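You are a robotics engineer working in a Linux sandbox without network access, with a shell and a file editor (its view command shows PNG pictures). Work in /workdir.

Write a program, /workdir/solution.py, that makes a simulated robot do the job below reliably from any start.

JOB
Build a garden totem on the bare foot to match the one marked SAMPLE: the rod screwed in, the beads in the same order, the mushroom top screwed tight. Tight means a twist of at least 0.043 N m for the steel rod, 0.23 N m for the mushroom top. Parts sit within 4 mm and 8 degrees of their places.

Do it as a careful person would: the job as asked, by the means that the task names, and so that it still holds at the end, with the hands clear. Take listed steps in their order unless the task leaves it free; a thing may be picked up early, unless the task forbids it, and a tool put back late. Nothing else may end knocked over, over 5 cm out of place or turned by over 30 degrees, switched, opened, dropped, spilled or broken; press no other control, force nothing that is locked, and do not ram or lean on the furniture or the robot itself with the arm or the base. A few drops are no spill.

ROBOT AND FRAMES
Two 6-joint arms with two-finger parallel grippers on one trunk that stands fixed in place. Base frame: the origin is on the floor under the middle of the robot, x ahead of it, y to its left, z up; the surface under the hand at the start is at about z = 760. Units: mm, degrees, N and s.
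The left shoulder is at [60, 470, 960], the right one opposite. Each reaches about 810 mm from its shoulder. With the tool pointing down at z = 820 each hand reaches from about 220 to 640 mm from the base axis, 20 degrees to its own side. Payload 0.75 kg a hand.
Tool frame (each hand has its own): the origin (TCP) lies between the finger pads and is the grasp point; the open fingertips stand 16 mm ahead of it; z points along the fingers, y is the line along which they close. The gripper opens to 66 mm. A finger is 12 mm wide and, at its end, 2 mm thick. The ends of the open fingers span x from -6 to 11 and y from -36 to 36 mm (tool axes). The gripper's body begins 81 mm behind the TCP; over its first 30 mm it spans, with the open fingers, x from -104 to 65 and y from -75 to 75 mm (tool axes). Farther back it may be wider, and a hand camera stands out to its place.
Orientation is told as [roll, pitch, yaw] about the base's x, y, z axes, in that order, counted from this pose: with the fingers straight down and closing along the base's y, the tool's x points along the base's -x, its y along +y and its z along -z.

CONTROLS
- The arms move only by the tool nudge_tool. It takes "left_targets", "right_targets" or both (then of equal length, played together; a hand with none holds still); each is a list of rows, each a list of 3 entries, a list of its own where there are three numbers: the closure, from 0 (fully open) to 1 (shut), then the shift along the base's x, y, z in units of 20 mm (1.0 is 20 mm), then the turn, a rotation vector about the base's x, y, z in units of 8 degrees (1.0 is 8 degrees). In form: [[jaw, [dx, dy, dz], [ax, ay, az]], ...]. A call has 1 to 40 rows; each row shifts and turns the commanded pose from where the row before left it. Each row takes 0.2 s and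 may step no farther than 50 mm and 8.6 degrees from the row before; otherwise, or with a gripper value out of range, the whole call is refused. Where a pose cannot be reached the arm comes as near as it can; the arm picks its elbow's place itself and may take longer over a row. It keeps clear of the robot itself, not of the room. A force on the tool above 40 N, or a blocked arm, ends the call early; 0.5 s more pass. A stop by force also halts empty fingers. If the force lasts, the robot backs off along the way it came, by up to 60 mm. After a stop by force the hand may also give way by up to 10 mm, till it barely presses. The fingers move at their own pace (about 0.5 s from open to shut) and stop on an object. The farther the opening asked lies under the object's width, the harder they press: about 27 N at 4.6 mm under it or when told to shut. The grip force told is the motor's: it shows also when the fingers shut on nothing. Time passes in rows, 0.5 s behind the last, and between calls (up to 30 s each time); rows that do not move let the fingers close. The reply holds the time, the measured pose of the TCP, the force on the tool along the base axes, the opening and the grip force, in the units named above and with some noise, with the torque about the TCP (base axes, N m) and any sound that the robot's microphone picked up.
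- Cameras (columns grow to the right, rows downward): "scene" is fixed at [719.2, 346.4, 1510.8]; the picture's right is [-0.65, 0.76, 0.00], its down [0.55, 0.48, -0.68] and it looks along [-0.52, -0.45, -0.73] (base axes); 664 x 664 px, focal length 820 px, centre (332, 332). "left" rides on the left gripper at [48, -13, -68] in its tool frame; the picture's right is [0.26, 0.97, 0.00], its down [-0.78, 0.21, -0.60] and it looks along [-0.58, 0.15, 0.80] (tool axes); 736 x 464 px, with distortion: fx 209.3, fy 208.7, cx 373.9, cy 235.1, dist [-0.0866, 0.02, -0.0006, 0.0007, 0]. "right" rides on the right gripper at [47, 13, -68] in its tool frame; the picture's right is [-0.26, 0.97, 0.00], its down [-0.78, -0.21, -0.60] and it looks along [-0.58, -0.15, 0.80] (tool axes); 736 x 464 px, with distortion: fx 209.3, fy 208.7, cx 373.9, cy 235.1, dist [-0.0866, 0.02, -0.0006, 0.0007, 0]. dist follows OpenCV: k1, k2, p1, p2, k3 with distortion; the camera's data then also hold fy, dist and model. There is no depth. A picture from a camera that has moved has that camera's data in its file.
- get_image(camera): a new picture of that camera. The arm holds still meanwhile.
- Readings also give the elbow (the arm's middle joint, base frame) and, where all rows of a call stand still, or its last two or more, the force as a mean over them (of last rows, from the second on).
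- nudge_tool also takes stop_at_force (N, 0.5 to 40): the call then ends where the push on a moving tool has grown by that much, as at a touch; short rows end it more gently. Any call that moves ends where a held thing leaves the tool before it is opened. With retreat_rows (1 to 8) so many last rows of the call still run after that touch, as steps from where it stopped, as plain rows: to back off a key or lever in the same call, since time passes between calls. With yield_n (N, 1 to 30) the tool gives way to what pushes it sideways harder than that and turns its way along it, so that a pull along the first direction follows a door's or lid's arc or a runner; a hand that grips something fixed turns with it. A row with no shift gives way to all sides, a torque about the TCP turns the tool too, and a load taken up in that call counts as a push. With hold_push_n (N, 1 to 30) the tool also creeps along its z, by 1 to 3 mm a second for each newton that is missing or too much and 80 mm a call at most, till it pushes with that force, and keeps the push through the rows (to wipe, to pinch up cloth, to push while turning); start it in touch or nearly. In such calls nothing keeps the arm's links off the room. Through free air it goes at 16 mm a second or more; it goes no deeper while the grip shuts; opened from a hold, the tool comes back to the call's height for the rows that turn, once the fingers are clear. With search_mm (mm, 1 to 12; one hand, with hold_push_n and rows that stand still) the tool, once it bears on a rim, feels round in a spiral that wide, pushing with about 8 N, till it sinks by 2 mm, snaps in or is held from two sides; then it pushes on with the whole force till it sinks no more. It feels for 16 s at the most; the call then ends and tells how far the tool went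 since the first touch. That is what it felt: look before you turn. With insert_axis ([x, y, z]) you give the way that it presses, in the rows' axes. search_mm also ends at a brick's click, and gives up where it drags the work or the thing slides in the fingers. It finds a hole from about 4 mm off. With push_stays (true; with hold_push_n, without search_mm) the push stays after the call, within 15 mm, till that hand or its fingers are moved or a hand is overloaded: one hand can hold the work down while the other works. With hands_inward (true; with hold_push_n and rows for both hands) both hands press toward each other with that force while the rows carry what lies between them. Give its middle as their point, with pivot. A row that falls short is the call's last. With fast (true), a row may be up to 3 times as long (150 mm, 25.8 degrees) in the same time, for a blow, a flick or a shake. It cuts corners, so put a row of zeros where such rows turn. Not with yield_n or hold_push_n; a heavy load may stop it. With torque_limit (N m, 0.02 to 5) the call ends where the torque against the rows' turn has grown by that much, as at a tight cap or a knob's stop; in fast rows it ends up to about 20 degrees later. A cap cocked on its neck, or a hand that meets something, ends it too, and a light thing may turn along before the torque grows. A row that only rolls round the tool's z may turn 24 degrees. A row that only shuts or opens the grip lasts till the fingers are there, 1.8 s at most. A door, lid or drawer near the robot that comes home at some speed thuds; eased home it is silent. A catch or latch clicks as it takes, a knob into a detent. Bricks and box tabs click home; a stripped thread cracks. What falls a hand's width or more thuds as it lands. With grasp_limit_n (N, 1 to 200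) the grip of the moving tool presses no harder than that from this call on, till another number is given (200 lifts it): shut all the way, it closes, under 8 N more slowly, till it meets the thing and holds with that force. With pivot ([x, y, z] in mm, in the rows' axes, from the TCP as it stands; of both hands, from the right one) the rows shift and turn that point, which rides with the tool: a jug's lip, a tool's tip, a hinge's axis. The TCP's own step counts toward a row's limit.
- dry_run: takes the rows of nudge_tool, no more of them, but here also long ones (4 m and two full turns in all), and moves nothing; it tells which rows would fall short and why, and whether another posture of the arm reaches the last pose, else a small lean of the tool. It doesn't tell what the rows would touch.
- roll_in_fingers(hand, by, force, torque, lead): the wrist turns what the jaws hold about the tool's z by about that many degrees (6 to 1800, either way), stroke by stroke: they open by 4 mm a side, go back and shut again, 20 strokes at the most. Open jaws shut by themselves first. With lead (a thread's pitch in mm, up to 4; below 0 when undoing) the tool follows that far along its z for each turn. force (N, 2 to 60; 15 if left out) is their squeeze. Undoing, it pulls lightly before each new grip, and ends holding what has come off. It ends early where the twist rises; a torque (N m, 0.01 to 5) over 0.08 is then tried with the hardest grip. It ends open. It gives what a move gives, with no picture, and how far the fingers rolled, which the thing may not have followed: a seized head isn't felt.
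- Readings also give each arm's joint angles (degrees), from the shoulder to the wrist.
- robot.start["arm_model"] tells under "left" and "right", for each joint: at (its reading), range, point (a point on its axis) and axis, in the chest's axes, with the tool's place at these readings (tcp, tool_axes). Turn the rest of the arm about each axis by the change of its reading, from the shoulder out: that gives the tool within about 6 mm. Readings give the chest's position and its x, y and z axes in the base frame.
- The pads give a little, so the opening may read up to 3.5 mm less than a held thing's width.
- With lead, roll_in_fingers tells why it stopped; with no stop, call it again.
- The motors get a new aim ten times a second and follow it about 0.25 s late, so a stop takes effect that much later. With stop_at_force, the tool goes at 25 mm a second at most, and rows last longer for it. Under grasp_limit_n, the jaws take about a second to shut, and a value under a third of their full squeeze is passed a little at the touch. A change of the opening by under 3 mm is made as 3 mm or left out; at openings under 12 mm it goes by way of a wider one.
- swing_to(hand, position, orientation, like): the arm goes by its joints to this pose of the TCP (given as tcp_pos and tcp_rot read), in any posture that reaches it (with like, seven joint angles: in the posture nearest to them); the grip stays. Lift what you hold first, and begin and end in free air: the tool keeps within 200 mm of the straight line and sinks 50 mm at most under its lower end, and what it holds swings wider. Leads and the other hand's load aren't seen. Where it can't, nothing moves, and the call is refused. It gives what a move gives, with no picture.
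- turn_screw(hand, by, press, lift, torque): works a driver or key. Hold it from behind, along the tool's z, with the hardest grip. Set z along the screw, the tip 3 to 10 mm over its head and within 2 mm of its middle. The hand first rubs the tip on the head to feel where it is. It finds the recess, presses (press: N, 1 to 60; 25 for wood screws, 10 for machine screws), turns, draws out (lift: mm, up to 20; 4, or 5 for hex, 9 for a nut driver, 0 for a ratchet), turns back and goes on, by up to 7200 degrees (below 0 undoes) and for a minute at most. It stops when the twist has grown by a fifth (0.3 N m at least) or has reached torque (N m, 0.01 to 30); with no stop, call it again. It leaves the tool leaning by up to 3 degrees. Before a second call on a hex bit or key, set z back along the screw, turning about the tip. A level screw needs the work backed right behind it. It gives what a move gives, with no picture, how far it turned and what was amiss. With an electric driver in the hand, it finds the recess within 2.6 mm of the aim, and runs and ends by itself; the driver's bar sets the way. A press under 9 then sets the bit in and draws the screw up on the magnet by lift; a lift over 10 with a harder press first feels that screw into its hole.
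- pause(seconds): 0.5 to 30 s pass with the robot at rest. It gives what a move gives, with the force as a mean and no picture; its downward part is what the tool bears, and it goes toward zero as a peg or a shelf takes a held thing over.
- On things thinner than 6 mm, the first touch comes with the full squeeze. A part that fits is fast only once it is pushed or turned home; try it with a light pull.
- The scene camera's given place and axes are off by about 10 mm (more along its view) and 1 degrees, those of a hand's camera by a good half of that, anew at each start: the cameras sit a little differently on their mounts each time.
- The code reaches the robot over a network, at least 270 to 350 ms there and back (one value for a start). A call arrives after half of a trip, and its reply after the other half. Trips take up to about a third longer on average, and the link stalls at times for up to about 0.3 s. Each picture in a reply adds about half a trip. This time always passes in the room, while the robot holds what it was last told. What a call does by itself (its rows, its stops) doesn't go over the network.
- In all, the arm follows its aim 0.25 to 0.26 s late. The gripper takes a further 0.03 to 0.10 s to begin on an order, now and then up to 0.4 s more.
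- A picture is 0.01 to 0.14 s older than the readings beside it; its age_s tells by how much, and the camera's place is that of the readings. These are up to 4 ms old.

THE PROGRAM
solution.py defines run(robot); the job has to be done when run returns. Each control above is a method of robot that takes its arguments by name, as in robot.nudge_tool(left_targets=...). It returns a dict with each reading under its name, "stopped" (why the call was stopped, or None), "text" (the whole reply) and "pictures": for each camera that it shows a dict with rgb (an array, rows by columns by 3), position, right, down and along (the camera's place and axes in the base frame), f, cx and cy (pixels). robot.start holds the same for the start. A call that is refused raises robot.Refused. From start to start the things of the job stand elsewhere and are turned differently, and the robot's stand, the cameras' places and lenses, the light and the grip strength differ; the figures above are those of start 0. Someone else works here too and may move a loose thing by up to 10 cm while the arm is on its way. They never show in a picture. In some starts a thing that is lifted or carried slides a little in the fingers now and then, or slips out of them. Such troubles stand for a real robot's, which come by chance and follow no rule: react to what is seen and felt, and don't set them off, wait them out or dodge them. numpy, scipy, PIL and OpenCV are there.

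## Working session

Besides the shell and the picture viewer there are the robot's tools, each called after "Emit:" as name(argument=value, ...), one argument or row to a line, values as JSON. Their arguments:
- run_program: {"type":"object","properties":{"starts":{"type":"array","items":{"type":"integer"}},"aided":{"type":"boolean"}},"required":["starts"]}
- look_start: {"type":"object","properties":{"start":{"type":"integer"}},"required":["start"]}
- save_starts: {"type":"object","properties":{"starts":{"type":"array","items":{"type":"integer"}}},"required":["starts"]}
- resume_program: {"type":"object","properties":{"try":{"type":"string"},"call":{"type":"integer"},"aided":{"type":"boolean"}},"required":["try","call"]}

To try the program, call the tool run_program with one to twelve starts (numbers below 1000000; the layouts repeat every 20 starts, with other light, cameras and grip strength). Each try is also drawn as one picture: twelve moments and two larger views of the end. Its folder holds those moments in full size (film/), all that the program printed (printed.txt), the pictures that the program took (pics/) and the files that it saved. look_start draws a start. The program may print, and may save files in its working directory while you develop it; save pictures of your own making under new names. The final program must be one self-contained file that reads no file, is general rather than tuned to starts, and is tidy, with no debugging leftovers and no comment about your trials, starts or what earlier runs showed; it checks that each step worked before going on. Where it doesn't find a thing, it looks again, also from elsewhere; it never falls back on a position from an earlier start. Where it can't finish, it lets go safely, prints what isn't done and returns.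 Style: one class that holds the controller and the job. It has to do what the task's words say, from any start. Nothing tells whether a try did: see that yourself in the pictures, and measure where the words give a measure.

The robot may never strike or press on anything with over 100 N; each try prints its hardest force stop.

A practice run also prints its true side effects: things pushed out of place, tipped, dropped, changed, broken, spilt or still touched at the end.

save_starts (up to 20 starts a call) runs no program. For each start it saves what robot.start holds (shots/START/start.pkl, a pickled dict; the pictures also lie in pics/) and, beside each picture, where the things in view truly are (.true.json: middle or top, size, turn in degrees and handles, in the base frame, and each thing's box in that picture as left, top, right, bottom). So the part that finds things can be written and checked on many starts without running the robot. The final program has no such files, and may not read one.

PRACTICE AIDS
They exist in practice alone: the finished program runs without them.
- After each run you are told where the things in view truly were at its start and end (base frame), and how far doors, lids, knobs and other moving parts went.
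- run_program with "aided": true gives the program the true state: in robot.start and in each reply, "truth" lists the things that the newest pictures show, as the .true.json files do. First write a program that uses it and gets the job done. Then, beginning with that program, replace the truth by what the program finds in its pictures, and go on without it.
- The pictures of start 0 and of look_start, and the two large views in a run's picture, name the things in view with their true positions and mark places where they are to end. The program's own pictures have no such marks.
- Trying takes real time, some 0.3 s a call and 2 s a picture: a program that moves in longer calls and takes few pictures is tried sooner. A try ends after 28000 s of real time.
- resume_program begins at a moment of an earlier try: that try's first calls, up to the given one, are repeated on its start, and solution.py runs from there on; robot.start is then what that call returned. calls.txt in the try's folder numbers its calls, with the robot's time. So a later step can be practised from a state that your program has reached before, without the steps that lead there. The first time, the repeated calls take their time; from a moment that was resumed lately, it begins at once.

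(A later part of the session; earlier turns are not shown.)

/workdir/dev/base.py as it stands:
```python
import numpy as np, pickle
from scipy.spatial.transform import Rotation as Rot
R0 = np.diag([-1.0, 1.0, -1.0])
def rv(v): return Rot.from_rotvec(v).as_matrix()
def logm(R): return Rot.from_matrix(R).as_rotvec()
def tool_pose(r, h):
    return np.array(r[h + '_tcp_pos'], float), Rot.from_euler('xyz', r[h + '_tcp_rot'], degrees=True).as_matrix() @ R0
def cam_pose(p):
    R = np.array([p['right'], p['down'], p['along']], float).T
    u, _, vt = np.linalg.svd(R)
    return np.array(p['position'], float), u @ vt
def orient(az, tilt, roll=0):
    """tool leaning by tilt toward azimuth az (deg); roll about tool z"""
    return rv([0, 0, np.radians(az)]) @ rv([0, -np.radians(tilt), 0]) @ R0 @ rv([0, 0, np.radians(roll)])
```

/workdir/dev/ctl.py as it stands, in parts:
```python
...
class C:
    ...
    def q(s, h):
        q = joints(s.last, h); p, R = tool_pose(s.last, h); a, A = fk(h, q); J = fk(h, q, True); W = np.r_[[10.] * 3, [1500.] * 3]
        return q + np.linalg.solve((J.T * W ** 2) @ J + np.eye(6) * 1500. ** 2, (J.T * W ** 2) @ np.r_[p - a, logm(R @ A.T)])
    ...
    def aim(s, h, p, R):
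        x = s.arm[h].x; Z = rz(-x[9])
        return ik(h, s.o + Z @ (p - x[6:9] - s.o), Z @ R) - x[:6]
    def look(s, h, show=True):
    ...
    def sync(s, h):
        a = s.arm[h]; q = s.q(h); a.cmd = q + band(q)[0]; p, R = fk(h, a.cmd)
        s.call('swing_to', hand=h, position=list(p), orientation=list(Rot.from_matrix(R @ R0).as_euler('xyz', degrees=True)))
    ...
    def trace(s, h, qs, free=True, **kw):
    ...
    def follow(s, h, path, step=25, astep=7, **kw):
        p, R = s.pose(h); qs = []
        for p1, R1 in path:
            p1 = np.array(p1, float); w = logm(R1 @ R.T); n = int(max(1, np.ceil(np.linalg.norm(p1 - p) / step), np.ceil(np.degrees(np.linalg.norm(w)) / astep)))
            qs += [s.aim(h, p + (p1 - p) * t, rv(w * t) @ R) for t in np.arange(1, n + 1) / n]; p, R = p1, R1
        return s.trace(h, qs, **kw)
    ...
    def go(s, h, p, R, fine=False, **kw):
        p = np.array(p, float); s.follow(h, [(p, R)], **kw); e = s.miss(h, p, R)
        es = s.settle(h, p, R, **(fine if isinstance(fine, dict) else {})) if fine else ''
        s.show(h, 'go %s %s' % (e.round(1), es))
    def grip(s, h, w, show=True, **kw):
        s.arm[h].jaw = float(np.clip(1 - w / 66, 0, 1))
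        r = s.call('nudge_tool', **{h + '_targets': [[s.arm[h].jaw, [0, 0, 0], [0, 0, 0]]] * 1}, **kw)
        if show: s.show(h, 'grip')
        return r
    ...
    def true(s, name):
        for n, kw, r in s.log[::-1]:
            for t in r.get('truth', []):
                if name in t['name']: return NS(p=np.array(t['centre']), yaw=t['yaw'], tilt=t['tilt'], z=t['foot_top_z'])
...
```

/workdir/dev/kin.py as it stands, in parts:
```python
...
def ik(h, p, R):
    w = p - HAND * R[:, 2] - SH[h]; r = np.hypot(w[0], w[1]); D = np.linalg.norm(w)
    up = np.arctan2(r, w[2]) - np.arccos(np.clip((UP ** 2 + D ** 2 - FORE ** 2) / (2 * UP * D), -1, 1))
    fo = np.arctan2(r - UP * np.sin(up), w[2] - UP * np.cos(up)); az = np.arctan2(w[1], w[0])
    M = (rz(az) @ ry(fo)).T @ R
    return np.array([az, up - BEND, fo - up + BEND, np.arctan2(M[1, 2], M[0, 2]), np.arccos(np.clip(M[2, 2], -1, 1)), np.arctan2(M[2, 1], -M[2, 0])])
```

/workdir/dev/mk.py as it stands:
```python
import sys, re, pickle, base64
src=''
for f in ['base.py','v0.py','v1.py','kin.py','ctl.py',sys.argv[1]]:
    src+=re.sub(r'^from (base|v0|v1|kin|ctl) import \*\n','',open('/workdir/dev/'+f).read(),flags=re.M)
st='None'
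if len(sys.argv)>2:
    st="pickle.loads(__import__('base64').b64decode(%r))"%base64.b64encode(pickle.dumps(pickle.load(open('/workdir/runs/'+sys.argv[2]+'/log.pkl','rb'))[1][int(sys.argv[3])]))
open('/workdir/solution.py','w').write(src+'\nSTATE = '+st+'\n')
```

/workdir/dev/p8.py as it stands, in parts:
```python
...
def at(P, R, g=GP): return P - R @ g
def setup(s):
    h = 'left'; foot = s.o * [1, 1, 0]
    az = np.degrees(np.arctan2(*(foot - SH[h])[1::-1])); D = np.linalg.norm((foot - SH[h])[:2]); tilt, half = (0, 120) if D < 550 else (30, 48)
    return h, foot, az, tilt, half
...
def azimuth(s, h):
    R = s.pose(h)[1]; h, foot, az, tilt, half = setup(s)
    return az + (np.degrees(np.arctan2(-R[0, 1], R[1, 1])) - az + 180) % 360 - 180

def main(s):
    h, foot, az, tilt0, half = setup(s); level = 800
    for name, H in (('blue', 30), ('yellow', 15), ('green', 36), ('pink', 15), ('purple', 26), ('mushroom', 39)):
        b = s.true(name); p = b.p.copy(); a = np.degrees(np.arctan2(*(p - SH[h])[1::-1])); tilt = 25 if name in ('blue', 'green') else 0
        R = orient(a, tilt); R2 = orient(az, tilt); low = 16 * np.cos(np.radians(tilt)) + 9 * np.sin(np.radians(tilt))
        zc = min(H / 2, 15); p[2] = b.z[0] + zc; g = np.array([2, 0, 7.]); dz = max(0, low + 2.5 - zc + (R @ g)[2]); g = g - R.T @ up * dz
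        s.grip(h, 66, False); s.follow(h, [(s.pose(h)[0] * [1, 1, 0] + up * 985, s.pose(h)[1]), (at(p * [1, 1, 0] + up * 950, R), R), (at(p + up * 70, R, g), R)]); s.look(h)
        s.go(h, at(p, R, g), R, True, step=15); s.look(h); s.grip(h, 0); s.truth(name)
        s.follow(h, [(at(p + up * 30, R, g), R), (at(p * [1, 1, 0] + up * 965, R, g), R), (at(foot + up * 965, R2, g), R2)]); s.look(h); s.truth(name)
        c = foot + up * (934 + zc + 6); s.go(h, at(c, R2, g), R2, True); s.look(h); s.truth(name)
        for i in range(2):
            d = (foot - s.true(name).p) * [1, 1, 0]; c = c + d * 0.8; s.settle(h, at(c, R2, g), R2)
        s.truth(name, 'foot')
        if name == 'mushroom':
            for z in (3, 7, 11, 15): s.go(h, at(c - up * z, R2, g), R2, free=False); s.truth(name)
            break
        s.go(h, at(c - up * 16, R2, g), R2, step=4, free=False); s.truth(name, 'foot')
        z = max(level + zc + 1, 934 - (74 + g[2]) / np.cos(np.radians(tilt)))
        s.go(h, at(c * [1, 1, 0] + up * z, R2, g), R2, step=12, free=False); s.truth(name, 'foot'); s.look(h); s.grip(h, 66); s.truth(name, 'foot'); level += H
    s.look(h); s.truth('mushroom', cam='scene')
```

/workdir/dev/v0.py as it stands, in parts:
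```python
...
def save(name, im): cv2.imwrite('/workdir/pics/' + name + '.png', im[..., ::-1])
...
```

```bash
cd /workdir; grep -v look runs/011_start2/printed.txt | sed 's/ z \[[^]]*\]//; s/ T \[[^]]*\]//' | cut -c1-130 | grep -v "foot \[37[56].0, 100.0, 785.0\] yaw -9[01].0 tilt 0" | head -100
```

```text
6 go [ 0.5  0.4  1.2  0.2 -0.1  0. ] [1.0] p [261.   85.7 791. ] F [0.7, -1.3, 3.5] w 65.9 0.0 
8 grip p [261.   86.5 791.1] F [-0.6, 0.6, 3.7] w 49.0 27.5 
     8 blue bead [263.0, 85.0, 785.0] yaw 22.0 tilt 0 [770.0, 800.0]
     10 blue bead [377.0, 99.0, 964.0] yaw 35.0 tilt 0 [948.0, 979.0]
11 go [-0.1 -0.4  0.3 -0.2  0.   0.1] [0.5] p [374.4 101.2 961.9] F [0.2, 0.0, 3.5] w 49.0 27.0 
     12 blue bead [376.0, 99.0, 955.0] yaw 35.0 tilt 0 [940.0, 970.0]
     15 blue bead [375.0, 100.0, 955.0] yaw 35.0 tilt 0 [939.0, 970.0]
16 go [-0.3  0.7 -0.1 -0.2 -0.1  0. ]  p [373.8 101.8 946.3] F [0.7, -0.6, 3.0] w 49.0 26.9 
     16 blue bead [376.0, 100.0, 939.0] yaw 36.0 tilt 0 [924.0, 954.0]
17 go [-0.4  0.3 -0.5 -0.3 -0.   0.2]  p [373.9 102.1 852.3] F [1.1, -1.2, 2.9] w 49.0 26.8 
     17 blue bead [375.0, 100.0, 846.0] yaw 35.0 tilt 0 [831.0, 861.0]
19 grip p [374.  102.9 852.7] F [1.5, -0.2, 2.3] w 65.9 0.1 
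     19 blue bead [376.0, 100.0, 815.0] yaw 36.0 tilt 0 [800.0, 830.0]
23 go [ 0.1  0.6 -0.  -0.1 -0.1  0.2] [0.8] p [255.1 205.8 788.5] F [1.5, -0.8, 4.1] w 65.9 0.0 
25 grip p [254.7 206.  788.5] F [1.9, -2.3, 9.8] w 53.3 27.0 
     25 yellow bead [254.0, 207.0, 778.0] yaw 34.0 tilt 0 [770.0, 785.0]
     27 yellow bead [375.0, 98.0, 965.0] yaw 38.0 tilt 0 [957.0, 972.0]
32 go [-0.1  1.4 -0.1  0.3  0.1 -0.1] [1.8, 2.0, 1.8, 1.2, 1.1] p [376.7  99.1 959.4] F [-1.0, 1.5, -2.6] w 53.3 27.5 
     33 yellow bead [376.0, 100.0, 948.0] yaw 38.0 tilt 1 [940.0, 956.0]
     36 yellow bead [375.0, 100.0, 946.0] yaw 38.0 tilt 1 [938.0, 954.0]
37 go [-0.1  0.5  0.3 -0.4 -0.3 -0.1]  p [376.4  98.8 942.2] F [0.8, -1.8, 4.0] w 53.3 26.9 
     37 yellow bead [375.0, 100.0, 930.0] yaw 38.0 tilt 1 [922.0, 938.0]
38 go [-0.2  0.4 -1.1 -0.3 -0.2 -0.1]  p [376.5  98.9 861.1] F [1.3, -1.4, 3.3] w 53.3 26.7 
     38 yellow bead [375.0, 100.0, 849.0] yaw 38.0 tilt 1 [841.0, 857.0]
40 grip p [376.3  98.9 858.1] F [3.0, -4.1, 1.9] w 65.9 0.0 
     40 yellow bead [375.0, 101.0, 838.0] yaw 38.0 tilt 0 [830.0, 845.0]
45 go [ 0.  -1.1 -0.9 -0.4  0.1 -0.1] [1.5, 1.0] p [256.1 -90.6 790.6] F [0.3, -4.6, 2.9] w 65.9 0.1 
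47 grip p [255.5 -90.7 791.1] F [0.4, 0.5, 3.5] w 38.9 27.0 
     47 green bead [257.0, -92.0, 788.0] yaw -90.0 tilt 0 [770.0, 806.0]
     49 green bead [376.0, 100.0, 967.0] yaw -68.0 tilt 0 [949.0, 985.0]
50 go [-0.1 -0.8  0.   0.1  0.1  0.1] [1.0] p [374.3 101.6 962.2] F [2.5, -2.5, 3.1] w 38.9 27.2 
     51 green bead [376.0, 101.0, 959.0] yaw -68.0 tilt 0 [940.0, 977.0]
     56 green bead [374.0, 101.0, 958.0] yaw -68.0 tilt 0 [940.0, 976.0]
57 go [ 0.1 -0.2 -0.5 -0.  -0.3 -0.1]  p [373.4 101.9 946.7] F [0.5, -0.9, 3.8] w 38.9 27.5 
     57 green bead [375.0, 101.0, 943.0] yaw -68.0 tilt 0 [925.0, 961.0]
58 go [-0.1 -0.2 -1.1 -0.  -0.2 -0.1]  p [373.6 101.9 869.3] F [1.2, -0.9, 2.6] w 38.9 27.1 
     58 green bead [375.0, 101.0, 866.0] yaw -68.0 tilt 0 [848.0, 884.0]
60 grip p [373.8 101.9 869.1] F [1.9, -1.8, 3.3] w 65.9 0.1 
     60 green bead [375.0, 101.0, 863.0] yaw -68.0 tilt 0 [845.0, 881.0]
65 go [ 1.  -1.2 -0.6  0.  -0.  -0.1] [2.0, 1.1] p [348.9 325.  788.9] F [-1.2, 1.3, 1.0] w 65.9 0.0 
67 grip p [349.9 323.8 789. ] F [-2.4, 1.5, -0.1] w 48.2 26.9 
     67 pink bead [348.0, 324.0, 778.0] yaw 165.0 tilt 0 [770.0, 785.0]
     69 pink bead [376.0, 100.0, 964.0] yaw 142.0 tilt 0 [957.0, 972.0]
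70 go [-0.3  0.4  1.2 -0.2 -0.  -0. ] [0.9] p [376.6  98.1 957.3] F [1.8, -1.5, 3.5] w 48.2 26.5 
     71 pink bead [376.0, 99.0, 945.0] yaw 142.0 tilt 0 [938.0, 953.0]
     72 pink bead [375.0, 100.0, 946.0] yaw 142.0 tilt 0 [938.0, 953.0]
73 go [-0.2  0.6  0.5 -0.2 -0.2  0. ]  p [375.7  98.6 942. ] F [0.4, -0.8, 2.2] w 48.2 26.7 
     73 pink bead [374.0, 100.0, 930.0] yaw 142.0 tilt 1 [922.0, 938.0]
74 go [-0.1  0.4  0.1 -0.1 -0.1 -0.3]  p [375.6  98.9 900.4] F [1.3, -1.8, 6.4] w 48.2 26.3 
     74 pink bead [374.0, 100.0, 889.0] yaw 142.0 tilt 0 [881.0, 896.0]
76 grip p [375.3  99.5 898.3] F [2.0, -1.2, 2.4] w 65.9 0.1 
     76 pink bead [374.0, 100.0, 889.0] yaw 142.0 tilt 0 [881.0, 896.0]
83 go [ 0.6 -0.2  2.5 -0.4 -0.1  0.1] [1.5, 1.4, 1.3, 1.0] p [413.5   7.3 790.5] F [5.1, -7.9, -5.2] w 65.9 0.1 
85 grip p [413.9   6.5 792.7] F [8.4, -10.2, 0.1] w 32.8 26.9 
     85 purple bead [413.0, 8.0, 784.0] yaw -170.0 tilt 0 [771.0, 797.0]
     87 purple bead [373.0, 100.0, 961.0] yaw -167.0 tilt 1 [948.0, 974.0]
89 go [ 1.2 -1.1  1.9 -0.1 -0.3 -0.1] [2.2, 0.6] p [376.7  98.7 959.8] F [-4.9, 6.7, -3.5] w 32.8 26.5 
     90 purple bead [377.0, 99.0, 952.0] yaw -166.0 tilt 1 [939.0, 965.0]
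     92 purple bead [375.0, 101.0, 951.0] yaw -167.0 tilt 0 [938.0, 965.0]
93 go [ 0.5  0.1 -0.7 -0.3 -0.1 -0. ]  p [375.8  98.3 944.7] F [1.4, -0.3, 3.5] w 32.8 27.1 
     93 purple bead [375.0, 100.0, 936.0] yaw -166.0 tilt 0 [923.0, 949.0]
94 go [ 0.7  0.3 -0.8 -0.3 -0.3 -0.1]  p [375.6  98.1 917.8] F [0.9, -1.6, 7.2] w 32.8 26.7 
     94 purple bead [374.0, 100.0, 909.0] yaw -166.0 tilt 0 [896.0, 922.0]
96 grip p [375.3  98.3 916. ] F [0.8, -0.5, 2.7] w 65.9 0.1 
     96 purple bead [374.0, 100.0, 909.0] yaw -166.0 tilt 0 [896.0, 922.0]
100 go [ 0.4  0.6  0.3  0.  -0.1  0.2] [0.9] p [454.2 181.2 791.7] F [1.1, -0.6, 3.4] w 65.9 0.0 
102 grip p [453.9 181.1 791.6] F [-0.6, -0.4, 5.0] w 48.6 26.8 
     102 mushroom top [453.0, 182.0, 790.0] yaw 76.0 tilt 0 [770.0, 809.0]
     104 mushroom top [376.0, 100.0, 970.0] yaw 62.0 tilt 0 [950.0, 990.0]
108 go [ 0.8 -0.5  1.1 -0.4 -0.4  0.3] [1.4, 1.2, 1.5, 0.9] p [376.2  98.  963.2] F [7.7, -8.2, -0.6] w 48.6 26.8 
     109 mushroom top [375.0, 100.0, 960.0] yaw 62.0 tilt 0 [941.0, 980.0]
     109 mushroom top [375.0, 100.0, 960.0] yaw 62.0 tilt 0 [941.0, 980.0]
110 go [ 0.   0.1 -0.8  0.1 -0.1  0.3]  p [376.3  98.4 959.8] F [1.8, -1.3, 3.0] w 48.6 26.8 
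     110 mushroom top [375.0, 100.0, 957.0] yaw 61.0 tilt 0 [937.0, 977.0]
111 go [-0.5 -0.6  1.9 -0.3 -0.1 -0.2]  p [376.8  99.1 953.1] F [1.7, -1.0, 3.2] w 48.6 27.0 
     111 mushroom top [376.0, 100.0, 951.0] yaw 62.0 tilt 0 [931.0, 970.0]
112 go [ 0.8 -0.2  1.5 -0.1 -0.3  0.1]  p [375.5  98.6 949.5] F [6.8, -9.8, -2.6] w 48.6 27.3 
     112 mushroom top [375.0, 100.0, 947.0] yaw 61.0 tilt 0 [927.0, 966.0]
113 go [-0.2  0.2 -2.1  0.3  0.2 -0.2]  p [376.5  98.3 949.1] F [4.3, -4.2, 4.1] w 48.6 27.1 
     113 mushroom top [375.0, 100.0, 947.0] yaw 62.0 tilt 0 [927.0, 966.0]
     115 mushroom top [375.0, 100.0, 947.0] yaw 62.0 tilt 0 [927.0, 966.0]
```

```bash
cd /workdir/dev; python3 - <<'E'
s=open('p8.py').read()
open('p9.py','w').write(s[:s.index('def main')]+'''
def main(s):
    h, foot, az, tilt, half = setup(s); c = foot + up * 942
    def turn(b0, b1, force, n, **kw):
        s.grip(h, 62, False); s.follow(h, [(at(c, orient(b, 0)), orient(b, 0)) for b in np.linspace(azimuth(s, h), b0, 14)[1:]], astep=24, fast=True)
        s.grip(h, 0, False, grasp_limit_n=force); tot = 0
        for k in range(n):
            y0 = s.true('mushroom').yaw; bs = np.linspace(azimuth(s, h), b0 + (b1 - b0) * (k + 1) / n, 2 + int(abs(b1 - b0) / n / 20))[1:]
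            r = s.follow(h, [(at(c - up * 2, orient(b, 0)), orient(b, 0)) for b in bs], free=False, hold=0, **kw)
            t = s.true('mushroom'); f = s.true('foot'); d = round((y0 - t.yaw + 60) % 360 - 60); tot += d
            print(len(s.log) - 1, force, 'turn', d, t.z, t.tilt, 'foot', f.p, f.yaw, f.tilt, 'board', s.true('board').yaw, 'az %.1f' % (azimuth(s, h) - bs[-1]), 'Fz', r[h + '_wrist_force'][2], 'Tz', r[h + '_wrist_torque'][2], 'g', r[h + '_grip_width'], r[h + '_grasp_force'], r['stopped'] or '')
            if r['stopped']: s.grip(h, 62, False); s.sync(h); break
        return tot
    for i in range(10):
        if turn(az + 120, az - 120, 8, 1, astep=24, fast=True) < 150: break
    for force in (8, 12, 18):
        turn(az + 30, az - 30, force, 3, astep=5)
    for lim in (.2, .3, .5):
        turn(az + 30, az - 30, 200, 1, astep=3, torque_limit=lim)
    turn(az + 90, az - 90, 200, 12, astep=3)
    s.grip(h, 66); s.go(h, foot + up * 1000, orient(az, 0)); s.look(h)
''')
E
python3 mk.py p9.py 011_start2 114
```

```text
(no output)
```

Emit:
resume_program(
  try="011_start2",
  call=115,
  aided=true,
)

```text
start 2: the program ran to its end; ended at 409 s after 45 calls; force stops 0; side effects: none; picture: runs/012_start2/film.png
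truly, at the start (base frame, mm): blue bead middle [262.0, 85.0, 785.0], turned 23.0 degrees; yellow bead middle [254.0, 208.0, 778.0], turned 34.0 degrees; green bead middle [256.0, -92.0, 788.0], turned -90.0 degrees; pink bead middle [348.0, 326.0, 778.0], turned 165.0 degrees; purple bead middle [413.0, 9.0, 783.0], turned -170.0 degrees; steel rod middle [365.0, 15.0, 842.0], turned -90.0 degrees; mushroom top middle [453.0, 183.0, 790.0], turned 75.0 degrees; sample totem middle [407.0, -85.0, 866.0], turned -90.0 degrees; bare totem foot middle [375.0, 100.0, 785.0], turned -90.0 degrees; totem board middle [345.0, 100.0, 780.0], turned -90.0 degrees
truly, at the end (base frame, mm): blue bead middle [376.0, 101.0, 815.0], turned 37.0 degrees; yellow bead middle [254.0, 208.0, 778.0], turned 34.0 degrees; green bead middle [256.0, -92.0, 788.0], turned -90.0 degrees; pink bead middle [348.0, 326.0, 778.0], turned 165.0 degrees; purple bead middle [413.0, 9.0, 783.0], turned -170.0 degrees; steel rod middle [376.0, 100.0, 862.0], turned -106.0 degrees; mushroom top middle [453.0, 183.0, 790.0], turned 75.0 degrees; bare totem foot middle [376.0, 100.0, 785.0], turned -91.0 degrees; totem board middle [345.0, 100.0, 780.0], turned -90.0 degrees; sample totem middle [407.0, -85.0, 866.0], turned -90.0 degrees; painted plate middle [649.0, 33.0, 771.0], turned -90.0 degrees; phone middle [609.0, 333.0, 765.0], turned -126.0 degrees; palette middle [749.0, 192.0, 766.0], turned -52.0 degrees
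6 8 turn 0 [770.0, 809.0] 0 foot [375. 100. 785.] -91.0 0 board -90.0 az 0.2 Fz 2.4 Tz -0.01 g 0.0 0.1 
10 8 turn 0 [770.0, 809.0] 0 foot [375. 100. 785.] -91.0 0 board -90.0 az 0.5 Fz 0.2 Tz 0.07 g 6.1 20.0 
11 8 turn 0 [770.0, 809.0] 0 foot [375. 100. 785.] -91.0 0 board -90.0 az 0.2 Fz 3.0 Tz 0.04 g 6.5 20.2 
12 8 turn 0 [770.0, 809.0] 0 foot [375. 100. 785.] -91.0 0 board -90.0 az 0.4 Fz 4.8 Tz 0.04 g 6.5 20.5 
16 12 turn 0 [770.0, 809.0] 0 foot [375. 100. 785.] -91.0 0 board -90.0 az 0.4 Fz 3.5 Tz -0.02 g 0.0 4.5 
17 12 turn 0 [770.0, 809.0] 0 foot [375. 100. 785.] -91.0 0 board -90.0 az 0.3 Fz 4.0 Tz 0.07 g 0.0 4.9 
18 12 turn 0 [770.0, 809.0] 0 foot [375. 100. 785.] -91.0 0 board -90.0 az 0.1 Fz 4.2 Tz 0.06 g 0.0 5.3 
   # 22 ['stopped in row 4 (left hand): the held thing left the tool; the commanded pose is now the measured one']
22 18 turn 0 [770.0, 809.0] 0 foot [375. 100. 785.] -91.0 0 board -90.0 az 10.2 Fz 0.3 Tz -0.01 g 0.0 2.1 stopped in row 4 (left hand): the held thing left the tool; the commanded pose is now the measured one
28 200 turn 0 [770.0, 809.0] 0 foot [375. 100. 785.] -91.0 0 board -90.0 az 0.4 Fz 1.0 Tz 0.07 g 6.1 26.9 
32 200 turn 0 [770.0, 809.0] 0 foot [375. 100. 785.] -91.0 0 board -90.0 az -0.1 Fz 1.4 Tz 0.02 g 0.0 21.0 
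36 200 turn 0 [770.0, 809.0] 0 foot [375. 100. 785.] -91.0 0 board -90.0 az -0.0 Fz 0.3 Tz 0.07 g 6.1 26.9 
   # 40 ['stopped in row 1 (left hand): the held thing left the tool; the commanded pose is now the measured one']
40 200 turn 0 [770.0, 809.0] 0 foot [376. 100. 785.] -91.0 0 board -90.0 az 14.7 Fz 1.2 Tz -0.04 g 0.0 19.3 stopped in row 1 (left hand): the held thing left the tool; the commanded pose is now the measured one
43 grip p [376.4 101.7 952. ] z [ 0.003 -0.009 -1.   ] F [1.7, -2.7, -0.6] T [0.12, 0.05, -0.02] w 65.9 0.1 
44 go [-0.7 -0.6 -1.8 -0.   0.1 -0.1]  p [ 375.7  100.6 1001.8] z [ 0.002  0.    -1.   ] F [1.8, -2.9, -1.4] T [0.03, 0.15, -0.01] w 65.9 0.0 
45 look left corr [ 0.4 -0.1 -0.4] [-0.1  0.  -0. ] w 0.4 dq [ 0.41  0.63 -0.87  0.23  1.85 -1.82] q [-50.  25.  66.  -0.  87.   2.]
```

```bash
cd /workdir; head -30 runs/012_start2/printed.txt | cut -c1-200; tail -3 runs/011_start2/calls.txt
```

```text
6 8 turn 0 [770.0, 809.0] 0 foot [375. 100. 785.] -91.0 0 board -90.0 az 0.2 Fz 2.4 Tz -0.01 g 0.0 0.1 
10 8 turn 0 [770.0, 809.0] 0 foot [375. 100. 785.] -91.0 0 board -90.0 az 0.5 Fz 0.2 Tz 0.07 g 6.1 20.0 
11 8 turn 0 [770.0, 809.0] 0 foot [375. 100. 785.] -91.0 0 board -90.0 az 0.2 Fz 3.0 Tz 0.04 g 6.5 20.2 
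12 8 turn 0 [770.0, 809.0] 0 foot [375. 100. 785.] -91.0 0 board -90.0 az 0.4 Fz 4.8 Tz 0.04 g 6.5 20.5 
16 12 turn 0 [770.0, 809.0] 0 foot [375. 100. 785.] -91.0 0 board -90.0 az 0.4 Fz 3.5 Tz -0.02 g 0.0 4.5 
17 12 turn 0 [770.0, 809.0] 0 foot [375. 100. 785.] -91.0 0 board -90.0 az 0.3 Fz 4.0 Tz 0.07 g 0.0 4.9 
18 12 turn 0 [770.0, 809.0] 0 foot [375. 100. 785.] -91.0 0 board -90.0 az 0.1 Fz 4.2 Tz 0.06 g 0.0 5.3 
   # 22 ['stopped in row 4 (left hand): the held thing left the tool; the commanded pose is now the measured one']
22 18 turn 0 [770.0, 809.0] 0 foot [375. 100. 785.] -91.0 0 board -90.0 az 10.2 Fz 0.3 Tz -0.01 g 0.0 2.1 stopped in row 4 (left hand): the held thing left the tool; the commanded pose is now the meas
28 200 turn 0 [770.0, 809.0] 0 foot [375. 100. 785.] -91.0 0 board -90.0 az 0.4 Fz 1.0 Tz 0.07 g 6.1 26.9 
32 200 turn 0 [770.0, 809.0] 0 foot [375. 100. 785.] -91.0 0 board -90.0 az -0.1 Fz 1.4 Tz 0.02 g 0.0 21.0 
36 200 turn 0 [770.0, 809.0] 0 foot [375. 100. 785.] -91.0 0 board -90.0 az -0.0 Fz 0.3 Tz 0.07 g 6.1 26.9 
   # 40 ['stopped in row 1 (left hand): the held thing left the tool; the commanded pose is now the measured one']
40 200 turn 0 [770.0, 809.0] 0 foot [376. 100. 785.] -91.0 0 board -90.0 az 14.7 Fz 1.2 Tz -0.04 g 0.0 19.3 stopped in row 1 (left hand): the held thing left the tool; the commanded pose is now the me
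43 grip p [376.4 101.7 952. ] z [ 0.003 -0.009 -1.   ] F [1.7, -2.7, -0.6] T [0.12, 0.05, -0.02] w 65.9 0.1 
44 go [-0.7 -0.6 -1.8 -0.   0.1 -0.1]  p [ 375.7  100.6 1001.8] z [ 0.002  0.    -1.   ] F [1.8, -2.9, -1.4] T [0.03, 0.15, -0.01] w 65.9 0.0 
45 look left corr [ 0.4 -0.1 -0.4] [-0.1  0.  -0. ] w 0.4 dq [ 0.41  0.63 -0.87  0.23  1.85 -1.82] q [-50.  25.  66.  -0.  87.   2.]
204 432.4 s nudge_tool
205 432.8 s get_image
206 433.4 s get_image
```

Emit:
resume_program(
  try="011_start2",
  call=206,
  aided=true,
)

```text
start 2: the program ran to its end; ended at 620 s after 84 calls; force stops 0; side effects: none; picture: runs/013_start2/film.png
truly, at the start (base frame, mm): blue bead middle [262.0, 85.0, 785.0], turned 23.0 degrees; yellow bead middle [254.0, 208.0, 778.0], turned 34.0 degrees; green bead middle [256.0, -92.0, 788.0], turned -90.0 degrees; pink bead middle [348.0, 326.0, 778.0], turned 165.0 degrees; purple bead middle [413.0, 9.0, 783.0], turned -170.0 degrees; steel rod middle [365.0, 15.0, 842.0], turned -90.0 degrees; mushroom top middle [453.0, 183.0, 790.0], turned 75.0 degrees; sample totem middle [407.0, -85.0, 866.0], turned -90.0 degrees; bare totem foot middle [375.0, 100.0, 785.0], turned -90.0 degrees; totem board middle [345.0, 100.0, 780.0], turned -90.0 degrees
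truly, at the end (base frame, mm): blue bead middle [376.0, 100.0, 815.0], turned 36.0 degrees; yellow bead middle [375.0, 101.0, 838.0], turned 37.0 degrees; green bead middle [375.0, 101.0, 863.0], turned -69.0 degrees; pink bead middle [375.0, 101.0, 889.0], turned 141.0 degrees; purple bead middle [375.0, 101.0, 909.0], turned -168.0 degrees; mushroom top middle [375.0, 100.0, 941.0], turned -103.0 degrees; bare totem foot middle [375.0, 100.0, 785.0], turned -92.0 degrees; totem board middle [345.0, 100.0, 780.0], turned -90.0 degrees; sample totem middle [407.0, -85.0, 866.0], turned -90.0 degrees; painted plate middle [649.0, 33.0, 771.0], turned -90.0 degrees; phone middle [609.0, 333.0, 765.0], turned -126.0 degrees; palette middle [749.0, 192.0, 766.0], turned -52.0 degrees
3 Tz -0.03 g 48.6 26.4 stopped in row 3 (left hand): the torque grew by the amount asked; the commanded pose is now the measured one
   # 58 ['stopped in row 4 (left hand): the torque grew by the amount asked; the commanded pose is now the measured one']
58 200 turn 0 [922.0, 961.0] 0 foot [375. 100. 785.] -91.0 0 board -90.0 az 58.8 Fz 1.9 Tz -0.14 g 48.6 26.7 stopped in row 4 (left hand): the torque grew by the amount asked; the commanded pose is now the measured one
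   # 64 ['stopped in row 4 (left hand): the torque grew by the amount asked; the commanded pose is now the measured one']
64 200 turn -1 [922.0, 961.0] 0 foot [376. 101. 785.] -90.0 0 board -90.0 az 59.3 Fz -3.6 Tz -0.09 g 48.6 26.4 stopped in row 4 (left hand): the torque grew by the amount asked; the commanded pose is now the measured one
70 200 turn 9 [922.0, 961.0] 0 foot [375. 100. 785.] -92.0 0 board -90.0 az 5.1 Fz 7.2 Tz 0.81 g 48.2 27.1 
71 200 turn 14 [922.0, 961.0] 0 foot [375. 100. 785.] -92.0 0 board -90.0 az 6.1 Fz 3.1 Tz 0.96 g 48.2 27.4 
72 200 turn 12 [922.0, 961.0] 0 foot [375. 100. 785.] -92.0 0 board -90.0 az 6.7 Fz 9.0 Tz 1.04 g 48.6 26.6 
73 200 turn 8 [922.0, 961.0] 0 foot [375. 100. 785.] -92.0 0 board -90.0 az 4.9 Fz 2.6 Tz 0.81 g 49.0 26.7 
74 200 turn 0 [922.0, 961.0] 0 foot [375. 100. 785.] -92.0 0 board -90.0 az 6.6 Fz 2.3 Tz 1.09 g 48.2 26.8 
75 200 turn 0 [922.0, 961.0] 0 foot [375. 100. 785.] -92.0 0 board -90.0 az 4.6 Fz 3.8 Tz 0.77 g 48.2 27.2 
76 200 turn 0 [922.0, 961.0] 0 foot [375. 100. 785.] -92.0 0 board -90.0 az 5.1 Fz 5.8 Tz 0.81 g 48.6 27.1 
77 200 turn 0 [922.0, 961.0] 0 foot [375. 100. 785.] -92.0 0 board -90.0 az 6.8 Fz 3.3 Tz 1.08 g 48.2 27.2 
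78 200 turn 0 [922.0, 961.0] 0 foot [375. 100. 785.] -92.0 0 board -90.0 az 4.5 Fz 0.7 Tz 0.77 g 48.2 27.2 
79 200 turn 0 [922.0, 961.0] 0 foot [375. 100. 785.] -92.0 0 board -90.0 az 5.2 Fz -0.1 Tz 0.77 g 48.6 27.0 
80 200 turn 0 [922.0, 961.0] 0 foot [375. 100. 785.] -92.0 0 board -90.0 az 6.8 Fz 1.2 Tz 1.01 g 48.2 26.9 
81 200 turn 0 [922.0, 961.0] 0 foot [375. 100. 785.] -92.0 0 board -90.0 az 5.7 Fz 3.8 Tz 0.74 g 48.2 26.6 
82 grip p [374.   98.7 947.8] z [ 0.003  0.001 -1.   ] F [1.1, -1.9, 3.7] T [0.18, 0.15, 0.03] w 65.9 0.0 
83 go [-1.3  0.9 -1.6  0.1  0.1 -0.3]  p [ 376.3   99.1 1001.6] z [ 0.001 -0.003 -1.   ] F [1.0, -0.4, -4.5] T [-0.16, -0.16, 0.0] w 65.9 0.1 
84 look left corr [ 0.2 -0.2  0. ] [-0.   0.   0.2] w 0.36 dq [ 0.4   0.6  -0.9   0.24  1.92 -2.01] q [-50.  25.  66.  -0.  87.   1.]
```

```bash
cd /workdir; head -22 runs/013_start2/printed.txt | cut -c1-200
```

```text
6 8 turn 240 [926.0, 965.0] 0 foot [375. 100. 785.] -91.0 0 board -90.0 az 0.6 Fz -0.3 Tz 0.07 g 49.0 5.5 
10 8 turn 240 [925.0, 964.0] 0 foot [375. 100. 785.] -91.0 0 board -90.0 az 0.5 Fz -0.6 Tz 0.07 g 49.3 6.9 
14 8 turn 238 [925.0, 964.0] 0 foot [375. 100. 785.] -91.0 0 board -90.0 az 0.2 Fz -0.3 Tz 0.03 g 49.0 8.0 
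18 8 turn 241 [924.0, 963.0] 0 foot [375. 100. 785.] -91.0 0 board -90.0 az 0.5 Fz -1.1 Tz 0.01 g 49.0 7.5 
22 8 turn 239 [923.0, 962.0] 0 foot [375. 100. 785.] -91.0 0 board -90.0 az 0.4 Fz 1.4 Tz 0.02 g 49.3 7.5 
26 8 turn 239 [922.0, 961.0] 0 foot [375. 100. 785.] -91.0 0 board -90.0 az 0.7 Fz -0.1 Tz 0.11 g 49.0 7.0 
30 8 turn 90 [922.0, 961.0] 0 foot [375. 100. 785.] -91.0 0 board -90.0 az 0.8 Fz 0.3 Tz 0.12 g 49.3 5.8 
34 8 turn 0 [922.0, 961.0] 0 foot [375. 100. 785.] -91.0 0 board -90.0 az 1.3 Fz 0.2 Tz 0.19 g 49.0 4.9 
35 8 turn 0 [922.0, 961.0] 0 foot [375. 100. 785.] -91.0 0 board -90.0 az 1.2 Fz 0.5 Tz 0.21 g 49.0 8.1 
36 8 turn 1 [922.0, 961.0] 0 foot [375. 100. 785.] -91.0 0 board -90.0 az 0.7 Fz -0.1 Tz 0.16 g 49.3 7.1 
40 12 turn 0 [922.0, 961.0] 0 foot [375. 100. 785.] -91.0 0 board -90.0 az 1.7 Fz 0.2 Tz 0.29 g 48.6 10.4 
41 12 turn 1 [922.0, 961.0] 0 foot [375. 100. 785.] -91.0 0 board -90.0 az 1.4 Fz -0.3 Tz 0.19 g 49.0 10.5 
42 12 turn 4 [922.0, 961.0] 0 foot [375. 100. 785.] -91.0 0 board -90.0 az 2.4 Fz 0.5 Tz 0.4 g 49.3 12.0 
46 18 turn 14 [922.0, 961.0] 0 foot [375. 100. 785.] -91.0 0 board -90.0 az 3.8 Fz 3.7 Tz 0.64 g 48.6 16.2 
47 18 turn 16 [922.0, 961.0] 0 foot [375. 100. 785.] -92.0 0 board -90.0 az 4.8 Fz 1.8 Tz 0.76 g 49.0 17.3 
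48 18 turn 0 [922.0, 961.0] 0 foot [375. 100. 785.] -92.0 0 board -90.0 az 3.7 Fz 4.0 Tz 0.57 g 48.6 13.8 
   # 52 ['stopped in row 3 (left hand): the torque grew by the amount asked; the commanded pose is now the measured one']
52 200 turn 0 [922.0, 961.0] 0 foot [375. 100. 785.] -91.0 0 board -90.0 az 59.9 Fz 0.3 Tz -0.03 g 48.6 26.4 stopped in row 3 (left hand): the torque grew by the amount asked; the commanded pose is no
   # 58 ['stopped in row 4 (left hand): the torque grew by the amount asked; the commanded pose is now the measured one']
58 200 turn 0 [922.0, 961.0] 0 foot [375. 100. 785.] -91.0 0 board -90.0 az 58.8 Fz 1.9 Tz -0.14 g 48.6 26.7 stopped in row 4 (left hand): the torque grew by the amount asked; the commanded pose is no
   # 64 ['stopped in row 4 (left hand): the torque grew by the amount asked; the commanded pose is now the measured one']
64 200 turn -1 [922.0, 961.0] 0 foot [376. 101. 785.] -90.0 0 board -90.0 az 59.3 Fz -3.6 Tz -0.09 g 48.6 26.4 stopped in row 4 (left hand): the torque grew by the amount asked; the commanded pose is 
```

```bash
cd /workdir; ls runs/011_start2/pics | grep png | tr '\n' ' '; python3 - <<'E'
import pickle, cv2, numpy as np, sys
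sys.path.insert(0,'dev')
from ctl import *
log,st=pickle.load(open('runs/011_start2/log.pkl','rb'))
ims=[cv2.resize(log[i][2]['pictures']['left']['rgb'][20:380,160:580],None,fx=1.2,fy=1.2,interpolation=cv2.INTER_CUBIC) for i in (12,33,51,71,90,109)]
save('inhand',np.vstack([np.hstack(ims[:3]),np.hstack(ims[3:])]))
E
```

```text
122_left.png 127_left.png 129_left.png 133_left.png 135_left.png 141_left.png 146_left.png 148_left.png 151_left.png 158_left.png 164_left.png 169_left.png 172_left.png 175_left.png 177_left.png 186_left.png 190_left.png 193_left.png 197_left.png 199_left.png 203_left.png 207_left.png 213_left.png 216_left.png 219_left.png 225_left.png 229_left.png 231_left.png 234_left.png 239_left.png 245_left.png 246_scene.png 
```

View /workdir/pics/inhand.png

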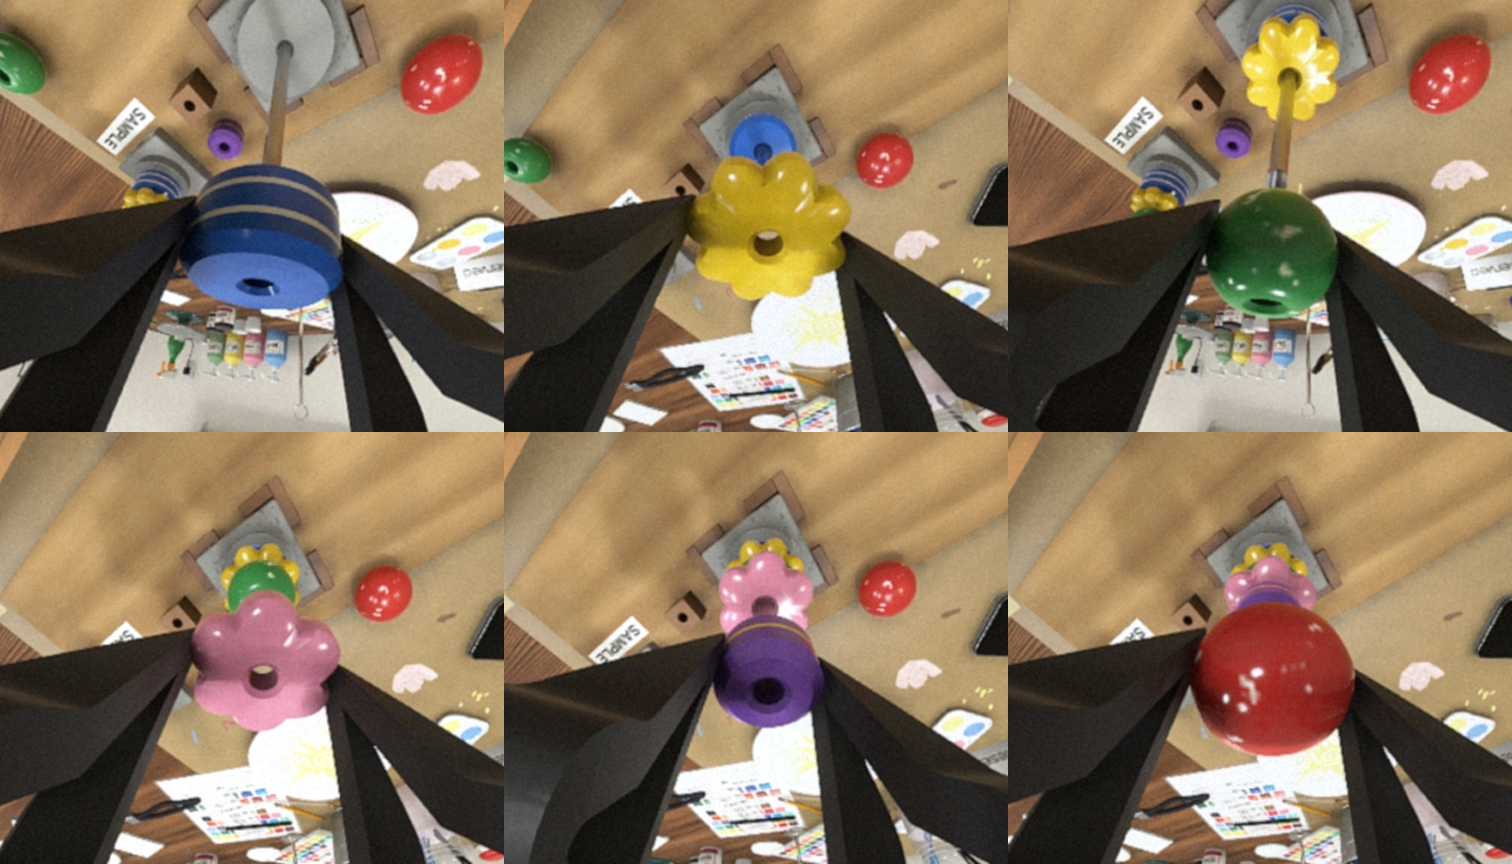

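```bash
cd /workdir; cd dev; cat > p10.py <<'E'
def main(s):
    up = np.array([0, 0, 1.]); h = 'right'; c = s.true('sample').p * [1, 1, 0]
    s.go('left', (280, 470, 1100), orient(0, 0), step=40); s.look(h); s.grip(h, 66)
    for az, tilt, d, z in ((20, 45, 130, 1000), (20, 55, 120, 930), (20, 55, 110, 880), (50, 55, 110, 880), (50, 50, 100, 930), (50, 40, 80, 980)):
        R = orient(az, tilt); p = c - d * np.array([np.cos(np.radians(az)), np.sin(np.radians(az)), 0]) + up * z
        print(np.degrees(s.aim(h, p, R)).round())
        s.trace(h, list(np.linspace(s.q(h), s.aim(h, p, R), 12)[1:])); s.look(h)
E
python3 mk.py p10.py; python3 - <<'E'
from ctl import *
c=np.array([557,-135,0.])
for az, tilt, d, z in ((20, 45, 130, 1000), (20, 55, 120, 930), (20, 55, 110, 880), (50, 55, 110, 880), (50, 50, 100, 930), (50, 40, 80, 980)):
    R = orient(az, tilt); p = c - d * np.array([np.cos(np.radians(az)), np.sin(np.radians(az)), 0]) + [0,0,z]
    print(np.degrees(ik('right', p, R)).round())
E
```

```text
[ 45.   1. 112. -37.  30.  51.]
[  46.   10.  123. -101.   21.  117.]
[  45.   18.  123. -121.   24.  138.]
[  21.   19.  122.  115.   26. -135.]
[ 23.  13. 115.  74.  21. -91.]
[ 26.  12.  98.  28.  35. -42.]
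```

```bash
cd /workdir/dev; sed -i 's/in ((20, 45, 130.*:$/in ((20, 35, 90, 990), (20, 50, 80, 950), (20, 60, 70, 915), (20, 60, 70, 880), (0, 65, 70, 850), (0, 65, 70, 900), (0, 65, 70, 945)):/' p10.py; python3 mk.py p10.py
```

```text
(no output)
```

Emit:
run_program(
  starts=[7],
  aided=true,
)

```text
start 7: the program ran to its end; ended at 33 s after 19 calls; force stops 0; side effects: none; picture: runs/014_start7/film.png
truly, at the start (base frame, mm): blue bead middle [402.0, -65.0, 785.0], turned -94.0 degrees; yellow bead middle [555.0, 155.0, 778.0], turned -90.0 degrees; green bead middle [416.0, 46.0, 788.0], turned -88.0 degrees; pink bead middle [550.0, 341.0, 768.0], turned 26.0 degrees; purple bead middle [399.0, 156.0, 783.0], turned -176.0 degrees; steel rod middle [515.0, -35.0, 842.0], turned -90.0 degrees; mushroom top middle [475.0, 146.0, 790.0], turned -84.0 degrees; sample totem middle [557.0, -135.0, 866.0], turned -90.0 degrees; totem board middle [495.0, 50.0, 780.0], turned -90.0 degrees; bare totem foot middle [525.0, 50.0, 785.0], turned -90.0 degrees
truly, at the end (base frame, mm): blue bead middle [402.0, -65.0, 785.0], turned -94.0 degrees; yellow bead middle [555.0, 155.0, 778.0], turned -90.0 degrees; green bead middle [416.0, 46.0, 788.0], turned -88.0 degrees; pink bead middle [550.0, 341.0, 768.0], turned 26.0 degrees; purple bead middle [399.0, 156.0, 783.0], turned -176.0 degrees; steel rod middle [515.0, -35.0, 842.0], turned -90.0 degrees; mushroom top middle [475.0, 146.0, 790.0], turned -84.0 degrees; sample totem middle [557.0, -135.0, 866.0], turned -90.0 degrees; bare totem foot middle [525.0, 50.0, 785.0], turned -90.0 degrees; totem board middle [495.0, 50.0, 780.0], turned -90.0 degrees; painted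 plate middle [799.0, -18.0, 771.0], turned -90.0 degrees; braided cord middle [783.0, -360.0, 766.0]; glaze chart middle [878.0, -247.0, 760.0], turned -108.0 degrees; order slip middle [878.0, -261.0, 761.0], turned -99.0 degrees
3 go [ 2.3 -0.  -1.   0.2  0.3  0. ]  p [ 277.7  470.  1101. ] z [ 0.005 -0.004 -1.   ] F [6.1, -0.1, 3.7] T [0.1, -0.14, 0.02] w 65.9 0.1 
4 look right corr [-1.9  2.4  1.5] [ 1.1 -0.8  1.1] w 0.44 dq [ 0.42 -0.28  0.02  0.01 -1.07 -0.66] q [53. 20. 72. -0. 89. 52.]
5 grip p [ 334.1 -104.9 1015.9] z [ 0.005  0.006 -1.   ] F [2.4, 1.7, -0.4] T [-0.11, 0.02, -0.06] w 65.9 0.1 
[ 41.  12.  96. -18.  42.  32.]
7 look right corr [-0.9 -1.3 -1.6] [-0.1 -0.3 -0. ] w 0.56 dq [ 0.4  -0.44  0.52 -0.39 -1.49 -0.38] q [ 41.  12.  96. -18.  42.  32.]
[ 42.  13. 109. -60.  21.  75.]
9 look right corr [ 0.7  0.4 -0.2] [ 0.  -0.1 -0.3] w 0.6 dq [ 0.42 -0.34  0.3  -0.54 -1.25 -0.14] q [ 42.  13. 109. -60.  21.  75.]
[  43.   19.  115. -119.   24.  134.]
11 look right corr [-0.3  0.  -0.2] [-0.1 -0.2 -0.2] w 0.61 dq [ 0.49 -0.32  0.34 -0.45 -0.95 -0.23] q [  43.   19.  115. -119.   24.  134.]
[  43.   24.  116. -130.   27.  146.]
13 look right corr [-0.2  0.1 -0.2] [-0.1 -0.  -0. ] w 0.5 dq [ 0.53 -0.3   0.33 -0.33 -0.88 -0.38] q [  43.   24.  116. -129.   27.  145.]
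[  53.   36.  104. -101.   49.  137.]
15 look right corr [-0.6  0.3  0.7] [0.  0.3 0. ] w 0.46 dq [ 0.59 -0.45  0.33  0.09 -1.06 -0.74] q [  53.   37.  104. -101.   49.  137.]
[ 53.  30. 104. -95.  48. 128.]
17 look right corr [-0.   0.1  0.4] [ 0.2 -0.2 -0.2] w 0.55 dq [ 0.62 -0.46  0.32  0.04 -0.9  -0.51] q [ 53.  30. 104. -95.  48. 128.]
[ 53.  24. 103. -89.  48. 118.]
19 look right corr [ 0.2 -0.3  0.1] [-0.1 -0.1 -0. ] w 0.63 dq [ 0.61 -0.46  0.33 -0.05 -0.83 -0.55] q [ 53.  24. 103. -89.  47. 119.]
```

```bash
cd /workdir; python3 - <<'E'
import pickle, cv2, numpy as np, sys
sys.path.insert(0,'dev')
from ctl import *
log,st=pickle.load(open('runs/014_start7/log.pkl','rb'))
I=[r['pictures']['right']['rgb'] for n,k,r in log if n=='get_image'][1:]
ims=[cv2.resize(I[i][0:420,240:520],None,fx=1.5,fy=1.5,interpolation=cv2.INTER_CUBIC) for i in (1,3,4,5)]
save('side',np.hstack(ims))
E
```

```text
(no output)
```

View /workdir/pics/side.png

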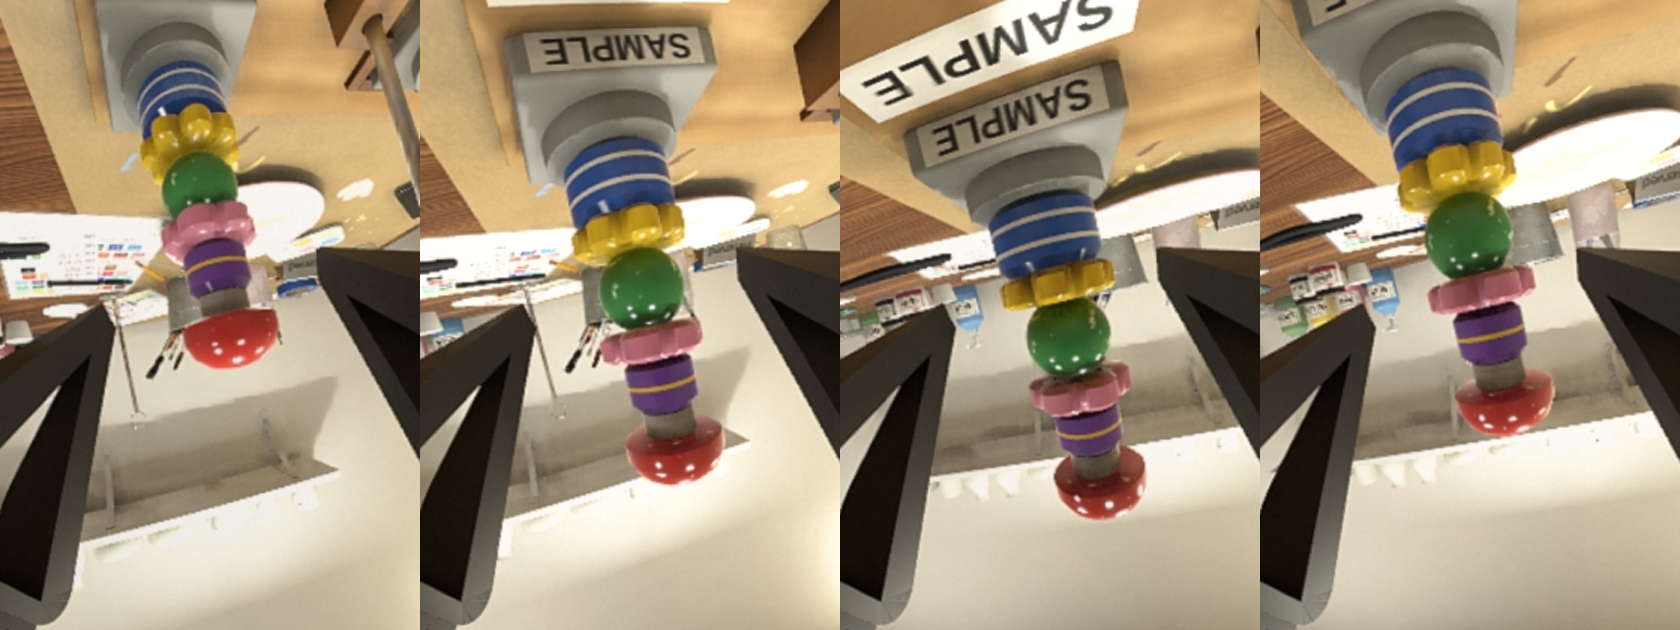

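```bash
cd /workdir; python3 - <<'E'
import pickle, cv2, numpy as np, sys
sys.path.insert(0,'dev')
from ctl import *
ims=[]
for run,idx in (('010_start7',(3,4,5,6)),('010_start2',(3,4,5,6))):
    log,st=pickle.load(open('runs/%s/log.pkl'%run,'rb'))
    I=[r['pictures']['left']['rgb'] for n,k,r in log if n=='get_image']
    ims.append(np.hstack([cv2.resize(I[i][0:330,290:470],None,fx=2,fy=2,interpolation=cv2.INTER_CUBIC)[:560] for i in idx]))
save('side',np.vstack(ims))
E
```

```text
(no output)
```

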